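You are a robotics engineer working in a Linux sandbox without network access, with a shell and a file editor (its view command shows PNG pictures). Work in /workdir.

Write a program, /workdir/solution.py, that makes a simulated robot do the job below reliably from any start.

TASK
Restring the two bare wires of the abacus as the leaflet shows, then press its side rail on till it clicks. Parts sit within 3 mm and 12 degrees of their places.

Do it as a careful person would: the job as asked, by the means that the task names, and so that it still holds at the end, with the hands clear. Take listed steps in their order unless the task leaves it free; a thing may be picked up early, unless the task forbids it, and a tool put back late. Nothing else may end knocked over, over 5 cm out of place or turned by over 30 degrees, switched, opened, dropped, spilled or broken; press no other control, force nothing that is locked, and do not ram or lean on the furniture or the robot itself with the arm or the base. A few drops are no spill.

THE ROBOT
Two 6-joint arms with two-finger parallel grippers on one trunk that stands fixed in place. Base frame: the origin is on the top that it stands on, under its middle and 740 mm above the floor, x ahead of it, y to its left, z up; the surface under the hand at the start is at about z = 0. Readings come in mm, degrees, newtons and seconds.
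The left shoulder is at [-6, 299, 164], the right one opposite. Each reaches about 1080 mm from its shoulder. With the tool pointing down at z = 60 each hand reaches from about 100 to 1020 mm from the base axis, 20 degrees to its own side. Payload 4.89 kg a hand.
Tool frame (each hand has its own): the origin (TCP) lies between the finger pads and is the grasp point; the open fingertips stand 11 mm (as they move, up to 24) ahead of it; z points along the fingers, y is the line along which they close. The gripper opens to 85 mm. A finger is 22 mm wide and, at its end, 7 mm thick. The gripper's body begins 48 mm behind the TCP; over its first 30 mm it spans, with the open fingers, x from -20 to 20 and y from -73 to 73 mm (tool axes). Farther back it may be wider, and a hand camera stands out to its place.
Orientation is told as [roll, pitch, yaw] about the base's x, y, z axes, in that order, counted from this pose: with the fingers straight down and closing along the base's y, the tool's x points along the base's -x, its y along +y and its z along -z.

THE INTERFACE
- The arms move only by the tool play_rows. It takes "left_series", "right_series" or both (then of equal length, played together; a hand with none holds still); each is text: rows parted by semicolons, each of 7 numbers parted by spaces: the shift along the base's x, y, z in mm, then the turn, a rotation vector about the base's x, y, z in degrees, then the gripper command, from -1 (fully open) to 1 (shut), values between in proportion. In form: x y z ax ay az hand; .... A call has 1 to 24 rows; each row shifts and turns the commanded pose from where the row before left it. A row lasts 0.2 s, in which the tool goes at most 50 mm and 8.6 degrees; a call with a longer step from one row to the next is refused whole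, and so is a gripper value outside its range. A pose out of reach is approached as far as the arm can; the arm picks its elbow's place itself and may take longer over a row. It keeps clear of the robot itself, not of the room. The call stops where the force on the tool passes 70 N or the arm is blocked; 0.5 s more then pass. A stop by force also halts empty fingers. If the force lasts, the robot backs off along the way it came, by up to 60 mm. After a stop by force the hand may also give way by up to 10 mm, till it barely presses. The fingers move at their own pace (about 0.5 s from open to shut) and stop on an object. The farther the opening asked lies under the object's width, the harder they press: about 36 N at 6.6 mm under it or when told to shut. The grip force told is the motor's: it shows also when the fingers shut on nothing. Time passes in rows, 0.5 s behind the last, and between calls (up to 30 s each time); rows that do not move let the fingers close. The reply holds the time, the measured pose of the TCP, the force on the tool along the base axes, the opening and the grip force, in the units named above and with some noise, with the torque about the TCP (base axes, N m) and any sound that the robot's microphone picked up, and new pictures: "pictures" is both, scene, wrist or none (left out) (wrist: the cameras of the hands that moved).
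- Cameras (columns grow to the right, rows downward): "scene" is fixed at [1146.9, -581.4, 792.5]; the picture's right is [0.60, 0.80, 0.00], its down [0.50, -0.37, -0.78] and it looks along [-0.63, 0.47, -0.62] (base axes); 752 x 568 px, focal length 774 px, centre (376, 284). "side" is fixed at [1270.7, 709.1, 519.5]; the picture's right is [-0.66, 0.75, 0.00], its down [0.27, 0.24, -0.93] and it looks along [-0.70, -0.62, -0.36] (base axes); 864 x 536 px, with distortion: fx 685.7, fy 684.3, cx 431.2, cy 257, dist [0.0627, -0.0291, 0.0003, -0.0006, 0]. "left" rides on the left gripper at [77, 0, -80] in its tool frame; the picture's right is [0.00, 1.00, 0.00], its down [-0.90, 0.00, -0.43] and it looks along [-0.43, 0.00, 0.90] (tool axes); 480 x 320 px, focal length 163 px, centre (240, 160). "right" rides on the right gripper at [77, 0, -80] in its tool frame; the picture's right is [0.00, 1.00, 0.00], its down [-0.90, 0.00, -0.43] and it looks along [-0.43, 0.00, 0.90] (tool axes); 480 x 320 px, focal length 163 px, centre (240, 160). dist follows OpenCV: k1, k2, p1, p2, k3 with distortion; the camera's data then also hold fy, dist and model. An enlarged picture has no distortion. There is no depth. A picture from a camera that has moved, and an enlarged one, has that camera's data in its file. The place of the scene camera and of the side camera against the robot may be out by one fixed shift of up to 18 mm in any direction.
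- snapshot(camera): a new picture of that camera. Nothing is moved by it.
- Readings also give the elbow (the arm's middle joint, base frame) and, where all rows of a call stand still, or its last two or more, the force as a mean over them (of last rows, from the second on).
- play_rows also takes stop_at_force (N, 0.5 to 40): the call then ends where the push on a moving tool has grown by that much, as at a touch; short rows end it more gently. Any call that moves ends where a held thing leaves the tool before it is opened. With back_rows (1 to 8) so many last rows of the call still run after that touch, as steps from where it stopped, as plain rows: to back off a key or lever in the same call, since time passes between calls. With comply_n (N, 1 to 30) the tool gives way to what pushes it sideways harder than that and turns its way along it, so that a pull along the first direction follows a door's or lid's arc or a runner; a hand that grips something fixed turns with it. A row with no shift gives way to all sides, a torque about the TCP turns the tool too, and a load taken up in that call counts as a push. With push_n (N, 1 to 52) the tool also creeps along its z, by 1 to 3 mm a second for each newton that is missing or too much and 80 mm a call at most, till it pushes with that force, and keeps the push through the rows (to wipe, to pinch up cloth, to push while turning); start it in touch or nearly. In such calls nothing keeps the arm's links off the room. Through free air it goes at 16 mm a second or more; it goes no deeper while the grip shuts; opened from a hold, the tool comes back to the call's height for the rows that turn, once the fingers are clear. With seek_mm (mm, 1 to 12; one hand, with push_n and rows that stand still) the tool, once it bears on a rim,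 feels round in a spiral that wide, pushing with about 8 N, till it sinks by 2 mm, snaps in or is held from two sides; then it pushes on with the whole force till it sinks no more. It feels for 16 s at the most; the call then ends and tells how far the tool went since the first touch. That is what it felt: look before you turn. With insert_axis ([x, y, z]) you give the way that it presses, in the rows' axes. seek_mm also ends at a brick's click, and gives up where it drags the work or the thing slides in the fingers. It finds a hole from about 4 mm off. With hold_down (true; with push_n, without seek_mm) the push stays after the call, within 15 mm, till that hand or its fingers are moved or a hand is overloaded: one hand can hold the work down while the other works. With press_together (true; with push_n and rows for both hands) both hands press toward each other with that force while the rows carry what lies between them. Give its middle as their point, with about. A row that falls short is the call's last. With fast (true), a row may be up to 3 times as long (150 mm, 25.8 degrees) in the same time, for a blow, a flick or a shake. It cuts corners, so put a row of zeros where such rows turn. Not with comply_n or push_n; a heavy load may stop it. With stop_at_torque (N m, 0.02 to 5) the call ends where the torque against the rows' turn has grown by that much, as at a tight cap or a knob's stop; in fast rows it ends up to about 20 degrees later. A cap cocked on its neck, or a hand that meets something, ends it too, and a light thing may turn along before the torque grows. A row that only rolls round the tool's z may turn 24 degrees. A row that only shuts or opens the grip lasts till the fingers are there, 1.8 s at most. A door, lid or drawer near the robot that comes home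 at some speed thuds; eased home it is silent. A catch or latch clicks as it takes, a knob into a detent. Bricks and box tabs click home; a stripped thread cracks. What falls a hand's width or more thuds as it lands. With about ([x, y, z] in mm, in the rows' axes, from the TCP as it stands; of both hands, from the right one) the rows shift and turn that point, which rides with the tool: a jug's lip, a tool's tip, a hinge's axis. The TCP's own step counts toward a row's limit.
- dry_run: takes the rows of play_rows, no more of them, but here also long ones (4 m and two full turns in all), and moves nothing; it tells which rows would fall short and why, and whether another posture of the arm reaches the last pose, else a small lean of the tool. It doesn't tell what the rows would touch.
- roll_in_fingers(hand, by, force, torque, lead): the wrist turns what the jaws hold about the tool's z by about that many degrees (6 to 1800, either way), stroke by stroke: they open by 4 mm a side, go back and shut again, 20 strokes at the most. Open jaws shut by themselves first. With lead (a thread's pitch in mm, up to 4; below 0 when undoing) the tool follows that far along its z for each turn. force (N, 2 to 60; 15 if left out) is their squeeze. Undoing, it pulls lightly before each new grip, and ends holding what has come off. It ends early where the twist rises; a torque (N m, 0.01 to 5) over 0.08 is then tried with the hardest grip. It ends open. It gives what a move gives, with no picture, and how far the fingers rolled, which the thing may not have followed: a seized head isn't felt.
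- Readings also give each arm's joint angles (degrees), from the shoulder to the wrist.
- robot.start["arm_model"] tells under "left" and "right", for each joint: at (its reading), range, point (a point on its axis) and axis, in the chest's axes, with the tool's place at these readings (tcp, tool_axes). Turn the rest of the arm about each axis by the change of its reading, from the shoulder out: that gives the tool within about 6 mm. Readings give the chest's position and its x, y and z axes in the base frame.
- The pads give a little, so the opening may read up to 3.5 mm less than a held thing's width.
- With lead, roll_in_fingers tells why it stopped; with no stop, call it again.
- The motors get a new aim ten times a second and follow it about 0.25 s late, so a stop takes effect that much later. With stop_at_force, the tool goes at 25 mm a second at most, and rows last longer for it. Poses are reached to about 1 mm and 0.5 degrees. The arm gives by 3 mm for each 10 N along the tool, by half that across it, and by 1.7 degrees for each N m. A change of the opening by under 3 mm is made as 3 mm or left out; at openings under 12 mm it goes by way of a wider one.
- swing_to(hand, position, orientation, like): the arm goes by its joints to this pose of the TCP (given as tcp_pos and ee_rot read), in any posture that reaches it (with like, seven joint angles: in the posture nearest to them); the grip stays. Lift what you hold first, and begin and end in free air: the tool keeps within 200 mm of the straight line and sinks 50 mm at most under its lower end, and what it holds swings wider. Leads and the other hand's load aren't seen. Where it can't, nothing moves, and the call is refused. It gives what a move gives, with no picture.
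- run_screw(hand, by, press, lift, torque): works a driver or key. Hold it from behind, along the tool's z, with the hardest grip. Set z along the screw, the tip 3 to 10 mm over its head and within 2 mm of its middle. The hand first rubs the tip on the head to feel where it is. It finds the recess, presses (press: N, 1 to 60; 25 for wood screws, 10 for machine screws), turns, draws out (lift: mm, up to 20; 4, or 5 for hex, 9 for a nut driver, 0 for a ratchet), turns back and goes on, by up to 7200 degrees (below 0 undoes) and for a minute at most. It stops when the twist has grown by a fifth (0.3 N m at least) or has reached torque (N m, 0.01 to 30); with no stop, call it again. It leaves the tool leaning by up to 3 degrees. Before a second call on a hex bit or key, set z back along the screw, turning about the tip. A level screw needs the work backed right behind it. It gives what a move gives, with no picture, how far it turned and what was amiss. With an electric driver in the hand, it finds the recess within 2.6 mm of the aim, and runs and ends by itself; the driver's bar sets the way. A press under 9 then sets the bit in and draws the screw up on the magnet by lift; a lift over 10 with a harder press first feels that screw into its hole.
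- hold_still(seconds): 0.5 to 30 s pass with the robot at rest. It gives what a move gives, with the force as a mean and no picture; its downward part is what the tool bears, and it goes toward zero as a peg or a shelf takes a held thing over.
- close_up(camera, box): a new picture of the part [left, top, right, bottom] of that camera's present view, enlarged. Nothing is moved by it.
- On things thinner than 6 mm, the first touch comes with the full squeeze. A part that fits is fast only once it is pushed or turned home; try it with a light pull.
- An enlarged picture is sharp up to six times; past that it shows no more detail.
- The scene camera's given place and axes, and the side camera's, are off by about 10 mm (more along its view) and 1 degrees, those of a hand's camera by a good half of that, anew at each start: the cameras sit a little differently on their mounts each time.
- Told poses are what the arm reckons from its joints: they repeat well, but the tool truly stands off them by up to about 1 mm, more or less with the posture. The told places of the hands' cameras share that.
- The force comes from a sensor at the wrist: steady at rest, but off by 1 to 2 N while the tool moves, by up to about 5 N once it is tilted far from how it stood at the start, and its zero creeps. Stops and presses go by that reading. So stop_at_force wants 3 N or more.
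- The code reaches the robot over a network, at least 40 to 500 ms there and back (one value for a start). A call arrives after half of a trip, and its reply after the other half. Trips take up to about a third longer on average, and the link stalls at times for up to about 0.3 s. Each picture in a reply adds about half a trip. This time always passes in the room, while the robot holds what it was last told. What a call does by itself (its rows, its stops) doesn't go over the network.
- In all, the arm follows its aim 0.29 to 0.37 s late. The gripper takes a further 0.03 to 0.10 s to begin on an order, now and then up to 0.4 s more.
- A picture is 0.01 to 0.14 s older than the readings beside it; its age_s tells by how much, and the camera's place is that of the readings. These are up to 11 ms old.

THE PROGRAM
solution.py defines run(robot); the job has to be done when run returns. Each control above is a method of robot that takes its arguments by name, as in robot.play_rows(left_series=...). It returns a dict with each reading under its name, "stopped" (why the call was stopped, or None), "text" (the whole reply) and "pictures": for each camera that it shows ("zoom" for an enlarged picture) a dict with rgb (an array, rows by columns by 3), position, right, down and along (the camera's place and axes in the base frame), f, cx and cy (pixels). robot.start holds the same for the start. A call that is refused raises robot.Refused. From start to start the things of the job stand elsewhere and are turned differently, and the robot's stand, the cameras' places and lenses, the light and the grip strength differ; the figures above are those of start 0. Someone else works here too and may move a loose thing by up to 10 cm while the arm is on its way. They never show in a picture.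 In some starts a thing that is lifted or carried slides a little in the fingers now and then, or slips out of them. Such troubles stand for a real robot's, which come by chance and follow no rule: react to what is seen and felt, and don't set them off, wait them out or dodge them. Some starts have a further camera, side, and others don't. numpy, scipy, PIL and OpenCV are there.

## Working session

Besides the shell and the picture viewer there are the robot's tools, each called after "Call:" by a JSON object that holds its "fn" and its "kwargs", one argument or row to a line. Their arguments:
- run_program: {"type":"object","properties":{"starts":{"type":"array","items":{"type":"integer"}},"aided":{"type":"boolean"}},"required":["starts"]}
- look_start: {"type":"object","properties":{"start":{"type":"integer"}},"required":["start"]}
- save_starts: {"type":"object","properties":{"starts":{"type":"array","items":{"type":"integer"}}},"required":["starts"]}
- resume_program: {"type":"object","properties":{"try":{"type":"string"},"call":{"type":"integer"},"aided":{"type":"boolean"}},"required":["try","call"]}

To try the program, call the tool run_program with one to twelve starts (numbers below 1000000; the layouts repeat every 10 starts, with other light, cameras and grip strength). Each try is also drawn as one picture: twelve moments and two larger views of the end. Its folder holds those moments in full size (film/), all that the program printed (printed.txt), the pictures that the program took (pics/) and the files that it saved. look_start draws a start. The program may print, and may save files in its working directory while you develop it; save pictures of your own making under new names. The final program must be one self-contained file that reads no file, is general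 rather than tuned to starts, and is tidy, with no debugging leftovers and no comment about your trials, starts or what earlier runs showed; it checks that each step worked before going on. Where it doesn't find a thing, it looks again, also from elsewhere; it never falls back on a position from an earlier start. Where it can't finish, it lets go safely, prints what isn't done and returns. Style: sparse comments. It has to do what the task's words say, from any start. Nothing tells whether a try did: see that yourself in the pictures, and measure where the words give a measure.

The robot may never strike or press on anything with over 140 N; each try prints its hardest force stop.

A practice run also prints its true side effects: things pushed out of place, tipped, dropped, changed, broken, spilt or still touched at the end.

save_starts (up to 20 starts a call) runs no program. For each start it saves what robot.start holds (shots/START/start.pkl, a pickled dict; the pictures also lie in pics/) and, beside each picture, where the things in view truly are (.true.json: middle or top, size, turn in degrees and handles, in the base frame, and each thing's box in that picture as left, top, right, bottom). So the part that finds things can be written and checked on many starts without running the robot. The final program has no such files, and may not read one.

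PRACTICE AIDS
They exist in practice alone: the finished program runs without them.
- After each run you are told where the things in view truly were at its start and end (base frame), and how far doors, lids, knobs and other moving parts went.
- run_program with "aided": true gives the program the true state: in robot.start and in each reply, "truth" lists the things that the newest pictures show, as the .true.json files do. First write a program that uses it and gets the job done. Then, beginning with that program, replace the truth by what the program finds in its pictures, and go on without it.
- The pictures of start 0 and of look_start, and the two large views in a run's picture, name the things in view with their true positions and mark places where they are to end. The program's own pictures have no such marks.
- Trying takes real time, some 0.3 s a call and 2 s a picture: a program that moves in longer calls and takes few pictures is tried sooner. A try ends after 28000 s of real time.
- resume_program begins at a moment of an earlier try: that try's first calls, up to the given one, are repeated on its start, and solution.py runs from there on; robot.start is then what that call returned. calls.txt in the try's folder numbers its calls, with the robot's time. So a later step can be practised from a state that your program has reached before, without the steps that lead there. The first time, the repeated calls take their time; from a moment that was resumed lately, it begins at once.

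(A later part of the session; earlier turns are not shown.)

Call:
{"fn": "run_program", "kwargs": {
  "starts": [71,72,83,74,75,76,77,78,79]
}}

```text
start 71: the program ran to its end; ended at 982 s after 630 calls; force stops 0; side effects: none; picture: runs/018_start71/film.png
truly, at the start (base frame, mm): light abacus bead middle [493.0, -136.0, 16.0], turned 90.0 degrees; light abacus bead middle [559.0, -138.0, 16.0], turned 90.0 degrees; light abacus bead middle [467.0, 336.0, 16.0], turned -73.0 degrees; light abacus bead middle [656.0, -369.0, 6.0], turned 69.0 degrees; dark abacus bead middle [494.0, -251.0, 16.0], turned 90.0 degrees; dark abacus bead middle [496.0, 242.0, 6.0], turned 170.0 degrees; light abacus bead middle [557.0, -194.0, 16.0], turned 90.0 degrees; light abacus bead middle [429.0, -182.0, 16.0], turned 16.0 degrees; light abacus bead middle [486.0, 285.0, 16.0], turned 90.0 degrees; light abacus bead middle [494.0, -194.0, 16.0], turned 90.0 degrees; light abacus bead middle [624.0, -195.0, 16.0], turned 90.0 degrees; dark abacus bead middle [624.0, 404.0, 16.0], turned -97.0 degrees; dark abacus bead middle [556.0, -253.0, 16.0], turned 90.0 degrees; light abacus bead middle [669.0, 209.0, 6.0], turned 3.0 degrees; abacus side rail middle [506.0, 493.0, 17.0], turned 126.0 degrees; open abacus frame middle [505.0, 80.0, 100.0], turned 90.0 degrees
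truly, at the end (base frame, mm): light abacus bead middle [505.0, 80.0, 119.0], turned 101.0 degrees; light abacus bead middle [504.0, 80.0, 131.0], turned 91.0 degrees; light abacus bead middle [505.0, 80.0, 48.0], turned -83.0 degrees; light abacus bead middle [505.0, 112.0, 72.0], turned 69.0 degrees; dark abacus bead middle [505.0, 80.0, 84.0], turned -119.0 degrees; dark abacus bead middle [506.0, 111.0, 48.0], turned -137.0 degrees; light abacus bead middle [505.0, 80.0, 143.0], turned 126.0 degrees; light abacus bead middle [505.0, 79.0, 36.0], turned 22.0 degrees; light abacus bead middle [505.0, 80.0, 60.0], turned 99.0 degrees; light abacus bead middle [504.0, 80.0, 107.0], turned 89.0 degrees; light abacus bead middle [506.0, 111.0, 36.0], turned 97.0 degrees; dark abacus bead middle [505.0, 112.0, 60.0], turned -72.0 degrees; dark abacus bead middle [505.0, 80.0, 95.0], turned 89.0 degrees; light abacus bead middle [505.0, 80.0, 72.0], turned 31.0 degrees; abacus side rail middle [505.0, 80.0, 182.0], turned 90.0 degrees; noodle machine crank middle [276.0, -644.0, 187.0], turned to 0.0 degrees (shut 0.0, open 360.0)
truly, parts that move: noodle machine crank turns from 0 (shut) to 360 (open) degrees: 0 at the start, 0 to 0 on the way, 0 at the end
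Trying again: the bead does not show in the fingers
Trying again: a part slipped out of the fingers
Trying again: the bead does not show in the fingers
Trying again: a part slipped out of the fingers
Trying again: a part slipped out of the fingers
Trying again: a bead is not where it was
The abacus is strung and its rail is on.

start 72: the program ran to its end; ended at 708 s after 437 calls; force stops 0; side effects: none; picture: runs/018_start72/film.png
truly, at the start (base frame, mm): light abacus bead middle [493.0, -336.0, 16.0], turned 90.0 degrees; light abacus bead middle [559.0, -338.0, 16.0], turned 90.0 degrees; light abacus bead middle [488.0, 152.0, 16.0], turned -107.0 degrees; light abacus bead middle [701.0, -325.0, 6.0], turned 109.0 degrees; dark abacus bead middle [494.0, -451.0, 16.0], turned 90.0 degrees; dark abacus bead middle [598.0, 41.0, 6.0], turned -8.0 degrees; light abacus bead middle [557.0, -394.0, 16.0], turned 90.0 degrees; light abacus bead middle [626.0, -335.0, 16.0], turned 90.0 degrees; light abacus bead middle [486.0, 85.0, 16.0], turned 90.0 degrees; light abacus bead middle [582.0, -441.0, 16.0], turned -79.0 degrees; light abacus bead middle [624.0, -442.0, 16.0], turned -8.0 degrees; dark abacus bead middle [590.0, 143.0, 16.0], turned 90.0 degrees; dark abacus bead middle [536.0, -437.0, 16.0], turned -119.0 degrees; light abacus bead middle [412.0, 304.0, 6.0], turned -119.0 degrees; abacus side rail middle [525.0, 219.0, 26.0], turned -180.0 degrees; open abacus frame middle [505.0, -120.0, 100.0], turned 90.0 degrees
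truly, at the end (base frame, mm): light abacus bead middle [505.0, -120.0, 60.0], turned 76.0 degrees; light abacus bead middle [505.0, -120.0, 48.0], turned 93.0 degrees; light abacus bead middle [505.0, -120.0, 131.0], turned -98.0 degrees; light abacus bead middle [504.0, -120.0, 119.0], turned 117.0 degrees; dark abacus bead middle [504.0, -120.0, 84.0], turned 92.0 degrees; dark abacus bead middle [505.0, -89.0, 60.0], turned -101.0 degrees; light abacus bead middle [505.0, -120.0, 72.0], turned 92.0 degrees; light abacus bead middle [504.0, -120.0, 107.0], turned 91.0 degrees; light abacus bead middle [504.0, -120.0, 143.0], turned 112.0 degrees; light abacus bead middle [505.0, -120.0, 36.0], turned -70.0 degrees; light abacus bead middle [504.0, -89.0, 72.0], turned -29.0 degrees; dark abacus bead middle [504.0, -89.0, 48.0], turned 89.0 degrees; dark abacus bead middle [504.0, -119.0, 95.0], turned -110.0 degrees; light abacus bead middle [505.0, -89.0, 36.0], turned -121.0 degrees; abacus side rail middle [505.0, -120.0, 182.0], turned 90.0 degrees
Trying again: the grip missed
Trying again: the grip missed
The abacus is strung and its rail is on.

start 83: the program ran to its end; ended at 997 s after 538 calls; force stops 0; side effects: none; picture: runs/018_start83/film.png
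truly, at the start (base frame, mm): light abacus bead middle [493.0, -336.0, 16.0], turned 90.0 degrees; light abacus bead middle [559.0, -338.0, 16.0], turned 90.0 degrees; light abacus bead middle [485.0, 172.0, 16.0], turned -99.0 degrees; light abacus bead middle [440.0, -541.0, 6.0], turned 65.0 degrees; dark abacus bead middle [494.0, -452.0, 16.0], turned 90.0 degrees; dark abacus bead middle [599.0, 56.0, 16.0], turned -89.0 degrees; light abacus bead middle [557.0, -394.0, 16.0], turned 90.0 degrees; light abacus bead middle [619.0, -199.0, 6.0], turned -51.0 degrees; light abacus bead middle [486.0, 85.0, 16.0], turned 90.0 degrees; light abacus bead middle [494.0, -394.0, 16.0], turned 90.0 degrees; light abacus bead middle [624.0, -395.0, 16.0], turned 90.0 degrees; dark abacus bead middle [610.0, 102.0, 16.0], turned 132.0 degrees; dark abacus bead middle [556.0, -453.0, 16.0], turned 90.0 degrees; light abacus bead middle [677.0, 154.0, 11.0], turned -84.0 degrees; abacus side rail middle [544.0, 303.0, 12.0], turned 163.0 degrees; open abacus frame middle [505.0, -120.0, 100.0], turned 90.0 degrees
truly, at the end (base frame, mm): light abacus bead middle [505.0, -120.0, 48.0], turned 90.0 degrees; light abacus bead middle [505.0, -120.0, 107.0], turned 108.0 degrees; light abacus bead middle [505.0, -121.0, 143.0], turned -105.0 degrees; light abacus bead middle [505.0, -120.0, 72.0], turned 64.0 degrees; dark abacus bead middle [505.0, -120.0, 84.0], turned 92.0 degrees; dark abacus bead middle [504.0, -90.0, 60.0], turned 60.0 degrees; light abacus bead middle [505.0, -121.0, 60.0], turned 92.0 degrees; light abacus bead middle [504.0, -89.0, 72.0], turned 34.0 degrees; light abacus bead middle [505.0, -120.0, 131.0], turned 116.0 degrees; light abacus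 bead middle [505.0, -121.0, 36.0], turned 93.0 degrees; light abacus bead middle [505.0, -120.0, 119.0], turned 90.0 degrees; dark abacus bead middle [505.0, -90.0, 48.0], turned 120.0 degrees; dark abacus bead middle [505.0, -120.0, 95.0], turned 92.0 degrees; light abacus bead middle [505.0, -90.0, 36.0], turned -105.0 degrees; abacus side rail middle [505.0, -120.0, 182.0], turned 90.0 degrees
Trying again: a bead is not where it was
Trying again: a part slipped out of the fingers
Trying again: a part slipped out of the fingers
The abacus is strung and its rail is on.

start 74: the program ran to its end; ended at 1070 s after 572 calls; force stops 0; side effects: none; picture: runs/018_start74/film.png
truly, at the start (base frame, mm): light abacus bead middle [493.0, -336.0, 16.0], turned 90.0 degrees; light abacus bead middle [559.0, -338.0, 16.0], turned 90.0 degrees; light abacus bead middle [504.0, 122.0, 16.0], turned 155.0 degrees; light abacus bead middle [417.0, -522.0, 6.0], turned -131.0 degrees; dark abacus bead middle [472.0, -452.0, 16.0], turned 61.0 degrees; dark abacus bead middle [592.0, 60.0, 6.0], turned 107.0 degrees; light abacus bead middle [557.0, -394.0, 16.0], turned 90.0 degrees; light abacus bead middle [425.0, -186.0, 6.0], turned 152.0 degrees; light abacus bead middle [547.0, 69.0, 11.0], turned -56.0 degrees; light abacus bead middle [494.0, -394.0, 16.0], turned 90.0 degrees; light abacus bead middle [624.0, -395.0, 16.0], turned 90.0 degrees; dark abacus bead middle [596.0, 159.0, 16.0], turned 86.0 degrees; dark abacus bead middle [556.0, -453.0, 16.0], turned 90.0 degrees; light abacus bead middle [680.0, -47.0, 6.0], turned 149.0 degrees; abacus side rail middle [630.0, 291.0, 16.0], turned 138.0 degrees; open abacus frame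 middle [505.0, -120.0, 100.0], turned 90.0 degrees
truly, at the end (base frame, mm): light abacus bead middle [504.0, -120.0, 48.0], turned 90.0 degrees; light abacus bead middle [505.0, -120.0, 72.0], turned 89.0 degrees; light abacus bead middle [506.0, -120.0, 131.0], turned 155.0 degrees; light abacus bead middle [504.0, -120.0, 60.0], turned -123.0 degrees; dark abacus bead middle [505.0, -119.0, 95.0], turned 61.0 degrees; dark abacus bead middle [505.0, -89.0, 60.0], turned -13.0 degrees; light abacus bead middle [506.0, -120.0, 107.0], turned -23.0 degrees; light abacus bead middle [506.0, -89.0, 36.0], turned 159.0 degrees; light abacus bead middle [506.0, -88.0, 72.0], turned 23.0 degrees; light abacus bead middle [505.0, -120.0, 36.0], turned 90.0 degrees; light abacus bead middle [505.0, -120.0, 119.0], turned 92.0 degrees; dark abacus bead middle [505.0, -88.0, 48.0], turned 79.0 degrees; dark abacus bead middle [504.0, -120.0, 84.0], turned 120.0 degrees; light abacus bead middle [505.0, -120.0, 143.0], turned 162.0 degrees; abacus side rail middle [505.0, -120.0, 182.0], turned 90.0 degrees
Trying again: the bead does not show in the fingers
Trying again: a part slipped out of the fingers
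Trying again: the bead does not show in the fingers
Trying again: the bead does not show in the fingers
The abacus is strung and its rail is on.

start 75: the program ran to its end; ended at 610 s after 388 calls; force stops 0; side effects: none; picture: runs/018_start75/film.png
truly, at the start (base frame, mm): light abacus bead middle [493.0, -136.0, 16.0], turned 90.0 degrees; light abacus bead middle [559.0, -138.0, 16.0], turned 90.0 degrees; light abacus bead middle [499.0, 352.0, 16.0], turned 139.0 degrees; light abacus bead middle [531.0, -370.0, 6.0], turned -85.0 degrees; dark abacus bead middle [472.0, -236.0, 16.0], turned -15.0 degrees; dark abacus bead middle [535.0, 259.0, 16.0], turned 73.0 degrees; light abacus bead middle [557.0, -194.0, 16.0], turned 90.0 degrees; light abacus bead middle [670.0, -2.0, 6.0], turned 150.0 degrees; light abacus bead middle [494.0, 285.0, 16.0], turned 92.0 degrees; light abacus bead middle [494.0, -194.0, 16.0], turned 90.0 degrees; light abacus bead middle [624.0, -195.0, 16.0], turned 90.0 degrees; dark abacus bead middle [596.0, 346.0, 16.0], turned 92.0 degrees; dark abacus bead middle [556.0, -253.0, 16.0], turned 90.0 degrees; light abacus bead middle [648.0, 529.0, 6.0], turned 12.0 degrees; abacus side rail middle [427.0, 379.0, 18.0], turned 84.0 degrees; open abacus frame middle [505.0, 80.0, 100.0], turned 90.0 degrees
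truly, at the end (base frame, mm): light abacus bead middle [504.0, 80.0, 48.0], turned 94.0 degrees; light abacus bead middle [505.0, 81.0, 107.0], turned 91.0 degrees; light abacus bead middle [505.0, 81.0, 119.0], turned 157.0 degrees; light abacus bead middle [505.0, 112.0, 36.0], turned -79.0 degrees; dark abacus bead middle [505.0, 81.0, 95.0], turned -30.0 degrees; dark abacus bead middle [505.0, 112.0, 60.0], turned 80.0 degrees; light abacus bead middle [505.0, 81.0, 60.0], turned 88.0 degrees; light abacus bead middle [505.0, 80.0, 143.0], turned 164.0 degrees; light abacus bead middle [506.0, 81.0, 131.0], turned 113.0 degrees; light abacus bead middle [504.0, 81.0, 36.0], turned 91.0 degrees; light abacus bead middle [505.0, 81.0, 72.0], turned 84.0 degrees; dark abacus bead middle [505.0, 112.0, 48.0], turned 94.0 degrees; dark abacus bead middle [505.0, 81.0, 84.0], turned 91.0 degrees; light abacus bead middle [505.0, 112.0, 72.0], turned 28.0 degrees; abacus side rail middle [505.0, 81.0, 182.0], turned 90.0 degrees; noodle machine crank middle [276.0, -644.0, 187.0], turned to 0.0 degrees (shut 0.0, open 360.0)
truly, parts that move: noodle machine crank turns from 0 (shut) to 360 (open) degrees: 0 at the start, 0 to 0 on the way, 0 at the end
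The abacus is strung and its rail is on.

start 76: the program ran to its end; ended at 621 s after 438 calls; force stops 0; side effects: none; picture: runs/018_start76/film.png
truly, at the start (base frame, mm): light abacus bead middle [493.0, -336.0, 16.0], turned 90.0 degrees; light abacus bead middle [559.0, -338.0, 16.0], turned 90.0 degrees; light abacus bead middle [485.0, 123.0, 16.0], turned -12.0 degrees; light abacus bead middle [703.0, -341.0, 6.0], turned -30.0 degrees; dark abacus bead middle [494.0, -451.0, 16.0], turned 90.0 degrees; dark abacus bead middle [581.0, 59.0, 6.0], turned 24.0 degrees; light abacus bead middle [557.0, -394.0, 16.0], turned 90.0 degrees; light abacus bead middle [432.0, -411.0, 16.0], turned 8.0 degrees; light abacus bead middle [493.0, 77.0, 16.0], turned 31.0 degrees; light abacus bead middle [494.0, -394.0, 16.0], turned 90.0 degrees; light abacus bead middle [624.0, -395.0, 16.0], turned 90.0 degrees; dark abacus bead middle [592.0, 161.0, 16.0], turned 91.0 degrees; dark abacus bead middle [567.0, -438.0, 16.0], turned 126.0 degrees; light abacus bead middle [430.0, 226.0, 16.0], turned 5.0 degrees; abacus side rail middle [576.0, 319.0, 15.0], turned 89.0 degrees; open abacus frame middle [505.0, -120.0, 100.0], turned 90.0 degrees
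truly, at the end (base frame, mm): light abacus bead middle [506.0, -119.0, 60.0], turned 88.0 degrees; light abacus bead middle [505.0, -119.0, 72.0], turned 101.0 degrees; light abacus bead middle [505.0, -120.0, 143.0], turned -24.0 degrees; light abacus bead middle [505.0, -119.0, 131.0], turned -23.0 degrees; dark abacus bead middle [505.0, -120.0, 84.0], turned 92.0 degrees; dark abacus bead middle [505.0, -89.0, 60.0], turned 115.0 degrees; light abacus bead middle [505.0, -120.0, 107.0], turned 90.0 degrees; light abacus bead middle [505.0, -119.0, 48.0], turned 12.0 degrees; light abacus bead middle [505.0, -89.0, 72.0], turned 66.0 degrees; light abacus bead middle [505.0, -119.0, 36.0], turned 91.0 degrees; light abacus bead middle [505.0, -120.0, 119.0], turned 90.0 degrees; dark abacus bead middle [505.0, -89.0, 48.0], turned 125.0 degrees; dark abacus bead middle [505.0, -120.0, 95.0], turned 124.0 degrees; light abacus bead middle [504.0, -88.0, 36.0], turned 8.0 degrees; abacus side rail middle [505.0, -120.0, 182.0], turned 90.0 degrees
Trying again: the arm did not get there (stopped in row 6 (right hand): the arm was blocked (upper arm on something outside); the 
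The abacus is strung and its rail is on.

start 77: the program ran to its end; ended at 757 s after 525 calls; force stops 0; side effects: none; picture: runs/018_start77/film.png
truly, at the start (base frame, mm): light abacus bead middle [493.0, -336.0, 16.0], turned 90.0 degrees; light abacus bead middle [559.0, -338.0, 16.0], turned 90.0 degrees; light abacus bead middle [510.0, 126.0, 16.0], turned 10.0 degrees; light abacus bead middle [412.0, -420.0, 16.0], turned 81.0 degrees; dark abacus bead middle [494.0, -451.0, 16.0], turned 90.0 degrees; dark abacus bead middle [530.0, 62.0, 16.0], turned 55.0 degrees; light abacus bead middle [557.0, -394.0, 16.0], turned 90.0 degrees; light abacus bead middle [433.0, -365.0, 16.0], turned 7.0 degrees; light abacus bead middle [601.0, 38.0, 6.0], turned 140.0 degrees; light abacus bead middle [494.0, -394.0, 16.0], turned 90.0 degrees; light abacus bead middle [624.0, -395.0, 16.0], turned 90.0 degrees; dark abacus bead middle [610.0, 151.0, 16.0], turned -28.0 degrees; dark abacus bead middle [556.0, -453.0, 16.0], turned 90.0 degrees; light abacus bead middle [685.0, -96.0, 6.0], turned 180.0 degrees; abacus side rail middle [523.0, 234.0, 23.0], turned -163.0 degrees; open abacus frame middle [505.0, -120.0, 100.0], turned 90.0 degrees
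truly, at the end (base frame, mm): light abacus bead middle [505.0, -120.0, 48.0], turned 97.0 degrees; light abacus bead middle [505.0, -120.0, 107.0], turned 86.0 degrees; light abacus bead middle [506.0, -88.0, 36.0], turned 30.0 degrees; light abacus bead middle [506.0, -120.0, 60.0], turned 71.0 degrees; dark abacus bead middle [506.0, -119.0, 84.0], turned 90.0 degrees; dark abacus bead middle [505.0, -88.0, 60.0], turned 69.0 degrees; light abacus bead middle [505.0, -120.0, 72.0], turned 88.0 degrees; light abacus bead middle [505.0, -119.0, 119.0], turned 17.0 degrees; light abacus bead middle [504.0, -89.0, 72.0], turned 57.0 degrees; light abacus bead middle [505.0, -120.0, 36.0], turned 98.0 degrees; light abacus bead middle [505.0, -119.0, 131.0], turned 90.0 degrees; dark abacus bead middle [505.0, -88.0, 48.0], turned -14.0 degrees; dark abacus bead middle [505.0, -119.0, 95.0], turned 95.0 degrees; light abacus bead middle [506.0, -120.0, 143.0], turned 180.0 degrees; abacus side rail middle [505.0, -119.0, 182.0], turned -90.0 degrees
Trying again: the bead does not show in the fingers
Trying again: the bead does not show in the fingers
Trying again: the bead does not show in the fingers
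The abacus is strung and its rail is on.

start 78: the program ran to its end; ended at 724 s after 420 calls; force stops 0; side effects: none; picture: runs/018_start78/film.png
truly, at the start (base frame, mm): light abacus bead middle [493.0, -86.0, 16.0], turned 90.0 degrees; light abacus bead middle [559.0, -88.0, 16.0], turned 90.0 degrees; light abacus bead middle [514.0, 411.0, 16.0], turned -100.0 degrees; light abacus bead middle [391.0, -281.0, 6.0], turned -22.0 degrees; dark abacus bead middle [474.0, -187.0, 16.0], turned 34.0 degrees; dark abacus bead middle [590.0, 329.0, 16.0], turned -81.0 degrees; light abacus bead middle [557.0, -144.0, 16.0], turned 90.0 degrees; light abacus bead middle [664.0, 2.0, 6.0], turned 123.0 degrees; light abacus bead middle [486.0, 335.0, 16.0], turned 90.0 degrees; light abacus bead middle [494.0, -144.0, 16.0], turned 90.0 degrees; light abacus bead middle [624.0, -145.0, 16.0], turned 90.0 degrees; dark abacus bead middle [590.0, 393.0, 16.0], turned 90.0 degrees; dark abacus bead middle [556.0, -203.0, 16.0], turned 90.0 degrees; light abacus bead middle [674.0, 425.0, 10.0], turned 110.0 degrees; abacus side rail middle [583.0, 547.0, 8.0], turned -177.0 degrees; open abacus frame middle [505.0, 130.0, 100.0], turned 90.0 degrees
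truly, at the end (base frame, mm): light abacus bead middle [505.0, 129.0, 60.0], turned 81.0 degrees; light abacus bead middle [505.0, 130.0, 107.0], turned 90.0 degrees; light abacus bead middle [506.0, 129.0, 48.0], turned -122.0 degrees; light abacus bead middle [505.0, 129.0, 143.0], turned -22.0 degrees; dark abacus bead middle [506.0, 129.0, 95.0], turned 12.0 degrees; dark abacus bead middle [505.0, 129.0, 84.0], turned -76.0 degrees; light abacus bead middle [505.0, 129.0, 131.0], turned 88.0 degrees; light abacus bead middle [505.0, 129.0, 119.0], turned 106.0 degrees; light abacus bead middle [506.0, 129.0, 36.0], turned 103.0 degrees; light abacus bead middle [505.0, 129.0, 72.0], turned 91.0 degrees; light abacus bead middle [504.0, 160.0, 36.0], turned 91.0 degrees; dark abacus bead middle [506.0, 161.0, 60.0], turned 90.0 degrees; dark abacus bead middle [505.0, 160.0, 48.0], turned -109.0 degrees; light abacus bead middle [505.0, 161.0, 72.0], turned -134.0 degrees; abacus side rail middle [505.0, 130.0, 182.0], turned -90.0 degrees; noodle machine crank middle [276.0, -594.0, 187.0], turned to 0.0 degrees (shut 0.0, open 360.0)
truly, parts that move: noodle machine crank turns from 0 (shut) to 360 (open) degrees: 0 at the start, 0 to 0 on the way, 0 at the end
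Trying again: a part slipped out of the fingers
The abacus is strung and its rail is on.

start 79: the program ran to its end; ended at 680 s after 501 calls; force stops 0; side effects: none; picture: runs/018_start79/film.png
truly, at the start (base frame, mm): light abacus bead middle [493.0, -336.0, 16.0], turned 90.0 degrees; light abacus bead middle [559.0, -338.0, 16.0], turned 90.0 degrees; light abacus bead middle [473.0, 149.0, 16.0], turned 171.0 degrees; light abacus bead middle [664.0, -471.0, 16.0], turned -111.0 degrees; dark abacus bead middle [494.0, -451.0, 16.0], turned 90.0 degrees; dark abacus bead middle [600.0, 29.0, 6.0], turned -7.0 degrees; light abacus bead middle [557.0, -394.0, 16.0], turned 90.0 degrees; light abacus bead middle [634.0, -240.0, 6.0], turned 23.0 degrees; light abacus bead middle [557.0, 89.0, 16.0], turned 150.0 degrees; light abacus bead middle [494.0, -394.0, 16.0], turned 90.0 degrees; light abacus bead middle [624.0, -395.0, 16.0], turned 90.0 degrees; dark abacus bead middle [623.0, 155.0, 16.0], turned 78.0 degrees; dark abacus bead middle [556.0, -453.0, 16.0], turned 90.0 degrees; light abacus bead middle [702.0, 29.0, 6.0], turned 104.0 degrees; abacus side rail middle [509.0, 318.0, 17.0], turned -109.0 degrees; open abacus frame middle [505.0, -120.0, 100.0], turned 90.0 degrees
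truly, at the end (base frame, mm): light abacus bead middle [505.0, -120.0, 48.0], turned 89.0 degrees; light abacus bead middle [505.0, -121.0, 72.0], turned 89.0 degrees; light abacus bead middle [506.0, -120.0, 143.0], turned 155.0 degrees; light abacus bead middle [506.0, -121.0, 131.0], turned -108.0 degrees; dark abacus bead middle [505.0, -121.0, 84.0], turned 89.0 degrees; dark abacus bead middle [505.0, -90.0, 48.0], turned -34.0 degrees; light abacus bead middle [506.0, -121.0, 60.0], turned 89.0 degrees; light abacus bead middle [506.0, -121.0, 119.0], turned 22.0 degrees; light abacus bead middle [506.0, -89.0, 36.0], turned -175.0 degrees; light abacus bead middle [505.0, -120.0, 36.0], turned 89.0 degrees; light abacus bead middle [505.0, -120.0, 107.0], turned 91.0 degrees; dark abacus bead middle [505.0, -90.0, 60.0], turned 49.0 degrees; dark abacus bead middle [505.0, -120.0, 95.0], turned 89.0 degrees; light abacus bead middle [505.0, -89.0, 72.0], turned 114.0 degrees; abacus side rail middle [505.0, -120.0, 182.0], turned -90.0 degrees
The abacus is strung and its rail is on.
```

```bash
cd /workdir && cp solution.py v/sol_018.py; python3 stats.py 18 | cut -c1-200
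```

```text
018_start71 sight [0.28 0.51 0.51] held 0.38 dx 2.04 count [0. 0. 0.] wires 0.95 0.85 set 0.91 insF 1.3 fail 1 gripF 3.6
   !str 0 0: Trying again: the bead does not show in the fingers
   !str 0 0:   lay [0. 0. 1.] [407.9  15.7   6.4]
   !str 0 4: Trying again: a part slipped out of the fingers
   !str 0 7: Trying again: the bead does not show in the fingers
   !str 0 7:   lay [-0. -0.  1.] [407.8  16.5   5.5]
   !str 1 1: Trying again: a part slipped out of the fingers
   !str 1 1: Trying again: a part slipped out of the fingers
   !str 1 2: Trying again: a bead is not where it was
     rail [504.6 492.4 17.9] [ 6.7 -3.4 -53.9] 0.89
     close 0.9722222222222222
     held [ 1.78 1.19 -0.04] [ 0.01 0.08 -0. ] 1.0 22.0
     lowered 2.2 [0.3 0. 1.9] True
     rail [504. 79.4 184.6] [ 0. 0. 90.3] 0.87
     rail on [2.3 2.2]
     touch [ 0.2 -0.1 0.3] [0.6 0. 1.3] 
     push 22 [ 0.7 -0.4 -1. ] [-2.2 1.8 21.3] heard: snap
     rail [504. 79. 183.6] [-0. -0. 90.3] 0.82
     rail on [1.3 1.3]
018_start72 sight [0.54 0.54 0.54] held 0.74 dx 1.12 count [0.04 0.12 0.88] wires 0.91 0.85 set 1.0 insF 1.0 fail 0 gripF 9.4
   !str 0 0: Trying again: the grip missed
   !str 0 6: Trying again: the grip missed
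     rail [525.4 219.3 27.4] [1.3 0. 0.1] 0.73
     close 1.0
     held [-0.14 0.49 0.1 ] [-0. 0.03 0. ] 1.0 22.0
     lowered 1.1 [ 0.1 -1.4 -0.3] heard: snap True
     rail [ 504.7 -119.4 183.3] [ 0.1 -0.2 90. ] 0.75
     rail on [1.4 1.8]
     touch [ 0. 0.2 -0.8] [-1.3 0. 0.7] 
     rail [ 505.2 -120.2 183.3] [-0.3 0.1 90. ] 0.85
     rail on [1.4 0.8]
018_start74 sight [0.53 0.53 0.53] held 0.38 dx 1.77 count [0.04 0.04 0.04] wires 0.97 0.85 set 0.76 insF 1.5 fail 1 gripF 11.6
   !str 0 6: Trying again: the bead does not show in the fingers
   !str 0 6:   lay [ 0. -0.  1.] [ 407.7 -127.8    6.2]
   !str 0 6: Trying again: a part slipped out of the fingers
   !str 0 6: Trying again: the bead does not show in the fingers
   !str 0 6:   lay [-0.  0.  1.] [ 407.5 -127.5    6. ]
   !str 1 0: Trying again: the bead does not show in the fingers
   !str 1 0:   lay [-0.   -0.01  1.  ] [ 408.3 -143.9    6.1]
   !str 1 3:   lay [ 0.34 -0.13  0.93] [ 408.3 -128.1   10.5]
     rail [629.2 290.7 16.7] [ -4.5 -3.2 -42.5] 0.92
     close 1.0
     held [-1.65 -1.4 -0.45] [-0.01 -0.13 0. ] 1.0 22.1
     lowered 2.2 [-0.1 0.3 0.5] True
     rail [ 504.7 -119.2 185.8] [ 0. -0. 90.1] 0.98
     rail on [2.9 2.9]
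     touch [ 0.8 0.1 -0.2] [-0.9 -0.1 1.7] 
     push 22 [ 0.9 0.1 -1.7] [-2.3 -1.3 21. ] heard: snap
     rail [ 504.5 -119.2 184.4] [-0.2 -0. 90.1] 0.83
     rail on [1.5 1.7]
018_start75 sight [0.54 0.54 0.54] held 0.71 dx 1.59 count [0.62 0.69 0.77] wires 0.92 0.76 set 0.9 insF 1.4 fail 0 gripF 1.6
     rail [426.2 379.8 18.7] [-0.3 -0.2 84.4] 0.86
     close 1.0
     held [ 0.83 0.75 -0.59] [ 0. -0.13 -0. ] 1.0 22.0
     lowered 2.0 [-0.6 0.3 1.6] True
     rail [504. 80.8 184.2] [-0.2 -0.2 89.9] 0.83
     rail on [2.2 3.1]
     touch [-0.4 0.6 1.3] [-0.5 0.3 1.6] 
     push 22 [ 0.2 0.6 -0.2] [-2.3 0.2 20.8] heard: snap
     rail [504.2 80.9 183.3] [-0. -0.2 89.9] 0.72
     rail on [1.4 2.2]
018_start76 sight [0.53 0.54 0.54] held 0.76 dx 1.81 count [0.73 0.85 0.85] wires 0.88 0.74 set 0.98 insF 1.5 fail 0 gripF 1.5
   !str 1 2:   lay [0.25 0.13 0.96] [ 407.8 -143.1   13.7]
     rail [576.5 318.7 17.3] [ -1. -4.1 -91. ] 0.9
     close 0.6944444444444444
   !lay: Trying again: the arm did not get there (stopped in row 6 (right hand): the arm was blocked (upper arm on something outside); the commanded pose is no
   !lay:   lay [0. 0. 1.] [408.9 -96.5  11.6]
     rail [ 499.7 -107.3 176.5] [ 8.2 5.9 88.3] 0.26
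     rail on [17.3 21.4]
     rail [409.6 -95.8 8.7] [ 1.2 -0.3 -90.2] 0.83
     close 1.0
     held [-0.36 -0.2 -0.53] [-0.01 -0.14 0. ] 1.0 22.0
     lowered 1.6 [-0.8 -0.1 1.2] True
     rail [ 505.3 -120.6 184.3] [-0.6 0.1 90.3] 0.76
     rail on [2.3 2. ]
     touch [0.1 0.4 0.2] [-0.1 0.3 1.4] 
     push 12 [ 0.1 0.5 -0.9] [-1.1 -0.2 11.8] heard: snap
     rail [ 505.7 -120.7 182.6] [-0.6 -0.1 90.3] 0.66
     rail on [1.1 1. ]
018_start77 sight [0.5  0.54 0.54] held 0.38 dx 1.01 count [0.08 0.12 0.19] wires 0.94 0.85 set 1.04 insF 1.1 fail 0 gripF 1.0
   !str 0 0: Trying again: the bead does not show in the fingers
   !str 0 0:   lay [ 0. -0.  1.] [ 408.8 -176.     5.8]
   !str 0 0: Trying again: the bead does not show in the fingers
   !str 0 0:   lay [ 0.   -0.01  1.  ] [ 408.1 -127.6    5.9]
   !str 0 0: Trying again: the bead does not show in the fingers
   !str 0 0:   lay [ 0. -0.  1.] [ 407.9 -224.3    6. ]
   !str 1 2:   lay [0.   0.02 1.  ] [599.9 -16.   11.3]
     rail [523.4 233.7 24.8] [-0.1 2.7 17.2] 0.88
     close 1.0
     held [-0.27 -0.47 0.06] [-0. 0. 0.] 1.0 22.0
     lowered 2.6 [ 0.7 -0.8 1.7] True
     rail [ 505.2 -120.2 184.9] [-0.6 0.2 90.2] 0.76
     rail on [2.8 2.1]
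     touch [ 0.1 -0.2 -0. ] [ 0.6 -0.7 1.8] 
     push 22 [ 0.8 -0.4 -1.4] [-2. -2.1 22.2] heard: snap
     rail [ 505.5 -119.5 183.5] [ 0.1 -0.1 90.3] 1.0
     rail on [1.1 1.1]
018_start78 sight [0.49 0.5  0.5 ] held 0.79 dx 1.2 count [0.   0.62 0.65] wires 0.92 0.82 set 0.78 insF 0.9 fail 0 gripF 0.9
   !str 1 1: Trying again: a part slipped out of the fingers
   !str 1 3:   lay [-0.    0.13  0.99] [616.2 255.9   7.2]
     rail [582.7 546.4 8.9] [-0.3 0.3 2.8] 0.81
     close 1.0
     held [-0.28 0.96 -0.07] [ 0. -0.03 -0. ] 1.0 22.1
     lowered 2.8 [-0.3 0.2 1.6] True
     rail [504.2 129.3 184.2] [-0.9 0. 90. ] 0.71
     rail on [2.8 2.6]
     touch [0.7 0.1 1.3] [-0.2 0. 1.3] 
     push 22 [ 1.1 0.1 -0.1] [-2.6 1.6 21.6] heard: snap
     rail [504.2 129.1 182.8] [-0.5 0. 89.9] 0.83
     rail on [1.5 1.3]
018_start79 sight [0.47 0.5  0.5 ] held 0.41 dx 3.71 count [0.77 0.81 0.88] wires 0.92 0.89 set 0.78 insF 1.6 fail 16 gripF 3.1
     rail [510.1 318.6 21.9] [12.3 3.7 71.3] 0.85
     close 0.5555555555555556
     held [0.29 0.22 1.14] [-0. 0.21 0. ] 1.0 22.1
     lowered 3.9 [-0.9 -0.5 1.7] True
     rail [ 506.5 -120.6 186.2] [-1.1 -0. 90.3] 0.71
     rail on [2.8 2.8]
     touch [-0. 0.1 0.4] [-0.5 0. 0.7] 
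     push 12 [ 0.1 0.5 -0.9] [-2.2 -1.3 11.5] heard: snap
     rail [ 506.3 -120.8 184.8] [-1.2 0. 90.3] 0.75
     rail on [1.8 1.6]
018_start83 sight [0.   0.51 0.51] held 0.74 dx 1.68 count [0.   0.08 0.15] wires 0.92 0.88 set 1.05 insF 2.6 fail 0 gripF 2.7
   !str 0 0: Trying again: a bead is not where it was
   !str 0 9: Trying again: a part slipped out of the fingers
   !str 1 0:   lay [-0.61 -0.17  0.77] [600.7  -0.7  11.1]
   !str 1 1: Trying again: a part slipped out of the fingers
     rail [543.4 304.2 12.3] [-27.7 0.1 -16.9] 0.78
     close 0.9722222222222222
     held [-1.08 0.73 1.27] [ 0. 0.23 -0. ] 0.97 22.8
     lowered 8.0 [-1.7 -1.5 2.1] True
     held [ 0.98 -0.07 1.7 ] [0. 0.32 0. ] 1.0 22.4
     lowered 8.0 [-1.1 -0.9 1.5] True
     held [-0.82 0.08 0.97] [ 0. 0.19 -0. ] 1.0 22.4
     lowered 13.3 [-1. -1. 1.4] True
     held [ 0.25 -0.43 -1.28] [ 0. -0.24 0. ] 1.0 22.4
     lowered 5.8 [-0.9 -0.4 2.3] True
     rail [ 504.5 -119. 184. ] [ 0.2 -0.3 90.2] 0.88
     rail on [2.2 3.6]
     touch [-0. -0.1 0.5] [-0.4 -0.6 2.5] 
     push 12 [ 0.3 -0.2 -0.7] [-1.6 -1.7 11. ] heard: snap
     rail [ 504.7 -118.9 182.2] [ 0.4 -0.4 90.2] 0.86
     rail on [1. 2.]
```

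```bash
cd /workdir && for s in 71 72 74 77 78 83; do echo "=== $s"; grep -B9 "Trying" runs/018_start$s/dbg.txt | grep -E "sight|plan|grip|held|insert|Trying|STEP" | cut -c1-130 | sed 's/  */ /g'; done; echo == 79; grep -B4 "insert False" runs/018_start79/dbg.txt | grep -E "held|insert|grip" | sed 's/  */ /g' | head -44
```

```text
=== 71
 sight light [ 430.3 -182.1 16.1] tilt 0 share 0.74
 sight light [ 430.4 -182.1 16.1] tilt 0 share 0.51
 plan right 0 [ 0. -0. 0.] [ 0. 0. 19.3]
 grip [-0.1 -0.3 -0.8] 22.9 [-0.3 -0.2 3.6]
 held [-0.62 -0.13 -0.01] [-0. -0. 0.] 0.38 22.9
Trying again: the bead does not show in the fingers
 insert True [ 0.2 0.1 -19. ] [-0.6 0. 1. ] 22.9
STEP str 0 4
 sight dark [ 493.9 -251.9 16. ] tilt 0 share 0.99
 sight dark [ 494.2 -251.8 16. ] tilt 0 share 0.94
 plan left 0 [ 0. -0. 0.] [ 0. 0. 19.3]
 grip [-0.9 -0.1 -1.3] 24.4 [-0.6 0.1 0.5]
Trying again: a part slipped out of the fingers
STEP str 0 7
 sight light [ 493.6 -136.1 16.1] tilt 0 share 0.82
 sight light [ 493.8 -136. 16.1] tilt 0 share 0.51
 plan right 0 [ 0. -0. 0.] [ 0. 0. 19.3]
 grip [ 0.2 -0.1 1.1] 24.4 [0.9 0.8 0.8]
 held [-1.26 0. -0.04] [ 0. -0. 0.] 0.38 24.1
Trying again: the bead does not show in the fingers
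 insert True [ 0.5 -0.3 -19. ] [ 0.2 -0.3 0.8] 24.4
STEP str 1 1
 sight dark [623.7 403.8 16. ] tilt 0 share 0.97
 sight dark [624. 403.8 16.1] tilt 0 share 0.92
 plan left 0 [ 0. -0. 0.] [ 0. 0. 19.3]
 grip [ 0.1 -0.2 0.7] 24.1 [ 0.3 -0.5 0.5]
Trying again: a part slipped out of the fingers
 sight dark [669.6 -82.1 6. ] tilt 0 share 1.00
 sight dark [670.3 -81.6 6.1] tilt 0 share 1.00
 plan right 30 [ 0. -0. 0.] [ 0. 0. 19.3]
 grip [-0.1 -0.1 0.5] 24.4 [-0.4 -0.4 0.9]
Trying again: a part slipped out of the fingers
 grip [ 0.1 0.2 -0.1] 22.9 [-0.4 -0.8 0.1]
 held [ 1.14 -0.48 -0.25] [ 0.03 -0.01 -0.01] 0.86 22.9
 insert True [ 0.6 0.2 -18.7] [ 0. -0.7 0.5] 22.9
STEP str 1 2
 sight dark [519.9 -69.3 5.1] tilt 47 share 1.00
Trying again: a bead is not where it was
=== 72
STEP str 0 0
 sight light [ 493.2 -335.7 16.1] tilt 0 share 0.75
 sight light [ 493.2 -335.5 16.1] tilt 0 share 0.54
 plan right 0 [ 0. -0. 0.] [ 0. 0. 19.3]
 grip [-0. -0.2 -0.7] 16.1 [-0.6 0.1 -0.3]
Trying again: the grip missed
 insert True [ -0.2 0. -18.5] [ 0. -0.1 0.4] 22.4
STEP str 0 6
 sight light [ 624.5 -441.7 16.1] tilt 0 share 0.81
 sight light [ 622.2 -441.7 22. ] tilt 0 share 0.58
 plan right 0 [ 0. -0. 0.] [ 0. 0. 19.3]
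 grip [ 1.1 -0.4 4.2] 15.6 [-0.2 -0.2 9.4]
Trying again: the grip missed
=== 74
STEP str 0 6
 sight light [ 557.2 -394.1 16.1] tilt 0 share 0.78
 sight light [ 556.9 -394. 16.1] tilt 0 share 0.53
 plan right 0 [ 0. -0. 0.] [ 0. 0. 19.3]
 grip [ 0.2 -0.2 -0.4] 24.4 [-0.3 0.5 0.2]
 held [-0.78 0.52 -0.07] [ 0.01 -0.01 0. ] 0.39 24.4
Trying again: the bead does not show in the fingers
 sight light [ 407.8 -128.1 6.1] tilt 0 share 1.00
 sight light [ 407.7 -128. 6.1] tilt 0 share 0.56
 plan right 0 [ 0. -0. 0.] [ 0. 0. 19.3]
 grip [ 0.3 -0.2 0.6] 24.4 [-0.1 0.3 -0.2]
Trying again: a part slipped out of the fingers
 sight light [ 410.5 -126.6 6.1] tilt 0 share 1.00
 sight light [ 410.7 -126.5 6.1] tilt 0 share 0.56
 plan right 0 [ 0. -0. 0.] [ 0. 0. 19.3]
 grip [ 0.6 -0.2 -0.1] 22.8 [-0.5 0.2 0.4]
 held [-1.73 -0.47 -0.06] [0.01 0.01 0. ] 0.39 22.8
Trying again: the bead does not show in the fingers
STEP str 1 0
 sight light [ 425.5 -185.9 6.1] tilt 0 share 1.00
 sight light [ 425.6 -185.8 6.1] tilt 0 share 0.54
 plan right 0 [ 0. -0. 0.] [-3. 0. 19.3]
 grip [-0. 0. -1.2] 22.8 [-0.1 0.7 0.9]
 held [-1.65 0.64 -0.01] [-0. 0. -0.] 0.38 22.8
Trying again: the bead does not show in the fingers
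=== 77
 sight light [ 494.4 -394.4 16.1] tilt 0 share 0.99
 sight light [ 494.6 -394. 16.1] tilt 0 share 0.54
 plan right 0 [ 0. -0. 0.] [ 0. 0. 19.3]
 grip [ 0. -0.1 0. ] 24.5 [-0.2 -0.3 0.5]
 held [-0.73 -0.49 -0.06] [0.01 0.01 0. ] 0.38 24.5
Trying again: the bead does not show in the fingers
 sight light [ 433.7 -365.1 16.1] tilt 0 share 0.93
 sight light [ 433.6 -364.8 16.1] tilt 0 share 0.56
 plan right 0 [ 0. -0. 0.] [ 0. 0. 19.3]
 grip [-0.5 -0.1 0.3] 23.9 [-0.1 -0.6 0.3]
 held [-1.01 -0.55 -0.07] [0.01 0.01 0. ] 0.39 23.9
Trying again: the bead does not show in the fingers
 sight light [ 412.8 -420.1 16.1] tilt 0 share 0.96
 sight light [ 412.8 -420. 16.1] tilt 0 share 0.56
 plan right 0 [ 0. -0. 0.] [ 0. 0. 19.3]
 grip [ 0.6 -0.3 0.1] 23.9 [ 0. -0.1 0.2]
 held [-0.37 -0.52 -0.07] [0.02 0.01 0. ] 0.39 23.9
Trying again: the bead does not show in the fingers
=== 78
 insert True [ 0.5 -0.1 -19.5] [-0.2 0. 0.3] 24.5
STEP str 1 1
 sight dark [ 555.6 -203.8 15.2] tilt 35 share 0.65
 sight dark [ 555.3 -203.6 16. ] tilt 0 share 0.51
 plan left 0 [ 0. -0. 0.] [ 0. 0. 19.3]
 grip [-0.7 -0.3 -0.3] 24.5 [-0.3 0.3 0.2]
Trying again: a part slipped out of the fingers
=== 83
STEP str 0 0
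 sight light [ 493.8 -393.5 16.1] tilt 0 share 0.96
 sight light [ 488.8 -392.6 34.7] tilt 10 share 0.00
Trying again: a bead is not where it was
 insert True [ 0.2 0. -19.2] [-0.2 -1.1 0.7] 22.4
STEP str 0 9
 sight light [ 619.5 -197.8 6. ] tilt 0 share 1.00
 sight light [ 619.5 -197.6 6.1] tilt 0 share 0.72
 plan right 40 [ 0. -0. 0.] [ 0. 0. 19.3]
 grip [-0.3 -0.5 -1.2] 24.4 [-0.4 -0.7 1.5]
Trying again: a part slipped out of the fingers
 insert True [ 0.1 0. -19.5] [-0.7 -1. 0.7] 22.8
STEP str 1 1
 sight dark [599.3 57.1 16. ] tilt 0 share 0.51
 sight dark [598.8 56.7 16. ] tilt 0 share 0.69
 plan right 0 [ 0. -0. 0.] [ 0. 0. 19.3]
 grip [ 0.4 -1.3 0.4] 24.4 [-0.2 -1. 1. ]
Trying again: a part slipped out of the fingers
== 79
 grip [0. 0. 0.4] 24.3 [-0.3 0.3 0.8]
 held [-1.91 0.03 0.02] [0. 0. 0.] 0.52 24.3
 insert False [ 0.3 0.2 -6.5] [-0.5 0.4 0.1] 24.3
 held [0.95 0.01 0.01] [ 0.01 -0. 0. ] 0.53 24.3
 insert False [ 0.4 0.1 -7.6] [-0.6 0.6 1.4] 24.3
 held [-0.86 0.44 0.01] [ 0.01 -0. 0. ] 0.48 24.3
 insert False [ 0.2 0.1 -5.7] [-0.3 0.7 0.2] 24.3
 grip [-0.1 -0.1 -0.1] 24.3 [0.1 0.9 0.7]
 held [-1.25 0.03 0.02] [0.01 0. 0. ] 0.5 24.3
 insert False [ 0. 0. -7.2] [-0.4 0.5 1. ] 24.3
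 held [-0.19 -0.09 0.01] [ 0. -0. 0.] 0.52 24.3
 insert False [ 0.1 0.3 -6.4] [-0.8 0.2 1. ] 24.3
 held [-0.24 0.2 0.02] [ 0. -0. 0.] 0.53 24.3
 insert False [ 0.4 -0.1 -7.4] [-0.3 -0.1 0.2] 24.3
 grip [ 0.7 -0.1 0.6] 24.3 [-0.2 -0.4 0.4]
 held [-2.44 -0.1 0.01] [ 0.01 -0. 0. ] 0.53 24.3
 insert False [ 0.1 0.1 -6.5] [-1.2 0.2 0.8] 24.3
 held [ 0.05 -0.22 0.03] [ 0. -0. 0.] 0.52 24.3
 insert False [ 0.4 0.2 -7.3] [-0.8 -0.1 0.3] 24.3
 held [-0.51 0.44 0.02] [ 0.01 -0. 0. ] 0.48 24.3
 insert False [ 1. 0.2 -7.4] [-0.9 -0.2 0.3] 24.3
 grip [-0. 0.2 0. ] 22.7 [-0.8 0. 0.4]
 held [-1.7 0.05 0.03] [ 0. -0. 0.] 0.56 22.7
 insert False [ 0.3 0.1 -6. ] [-0.9 -0.1 0.5] 22.7
 held [ 0.11 -0.03 0.01] [ 0.01 -0. 0. ] 0.55 22.7
 insert False [ 0. 0.1 -7. ] [-0.6 -0.7 0.5] 22.7
 held [0.22 0.08 0.03] [ 0.01 -0. 0. ] 0.56 22.7
 insert False [ 0.2 -0.1 -6.7] [-0.6 -0.3 0.9] 22.4
 grip [1.1 0. 1. ] 24.0 [-0.3 -0.3 0.4]
 held [-1.46 0.11 0.02] [ 0. -0. 0.] 0.48 24.0
 insert False [ 0.3 0.1 -8.1] [-0.6 -0.8 -0.3] 24.0
 grip [-1.1 -1.4 0.9] 22.7 [-0.3 0.2 0.7]
 held [-3.71 -0.08 0.02] [-0.01 0. 0. ] 0.55 22.7
 insert False [-0.1 0.1 -7.2] [-0.5 0.1 0.6] 22.7
 held [ 0.55 -0.04 -0.02] [ 0. 0. -0.] 0.55 22.7
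 insert False [ 0.3 0.1 -6.7] [-0.6 -0.4 0.6] 22.7
 held [-0.4 0.04 -0.02] [ 0. -0. -0.] 0.55 22.7
 insert False [-0.1 0.4 -7.4] [-1. -0.1 0.3] 22.4
```

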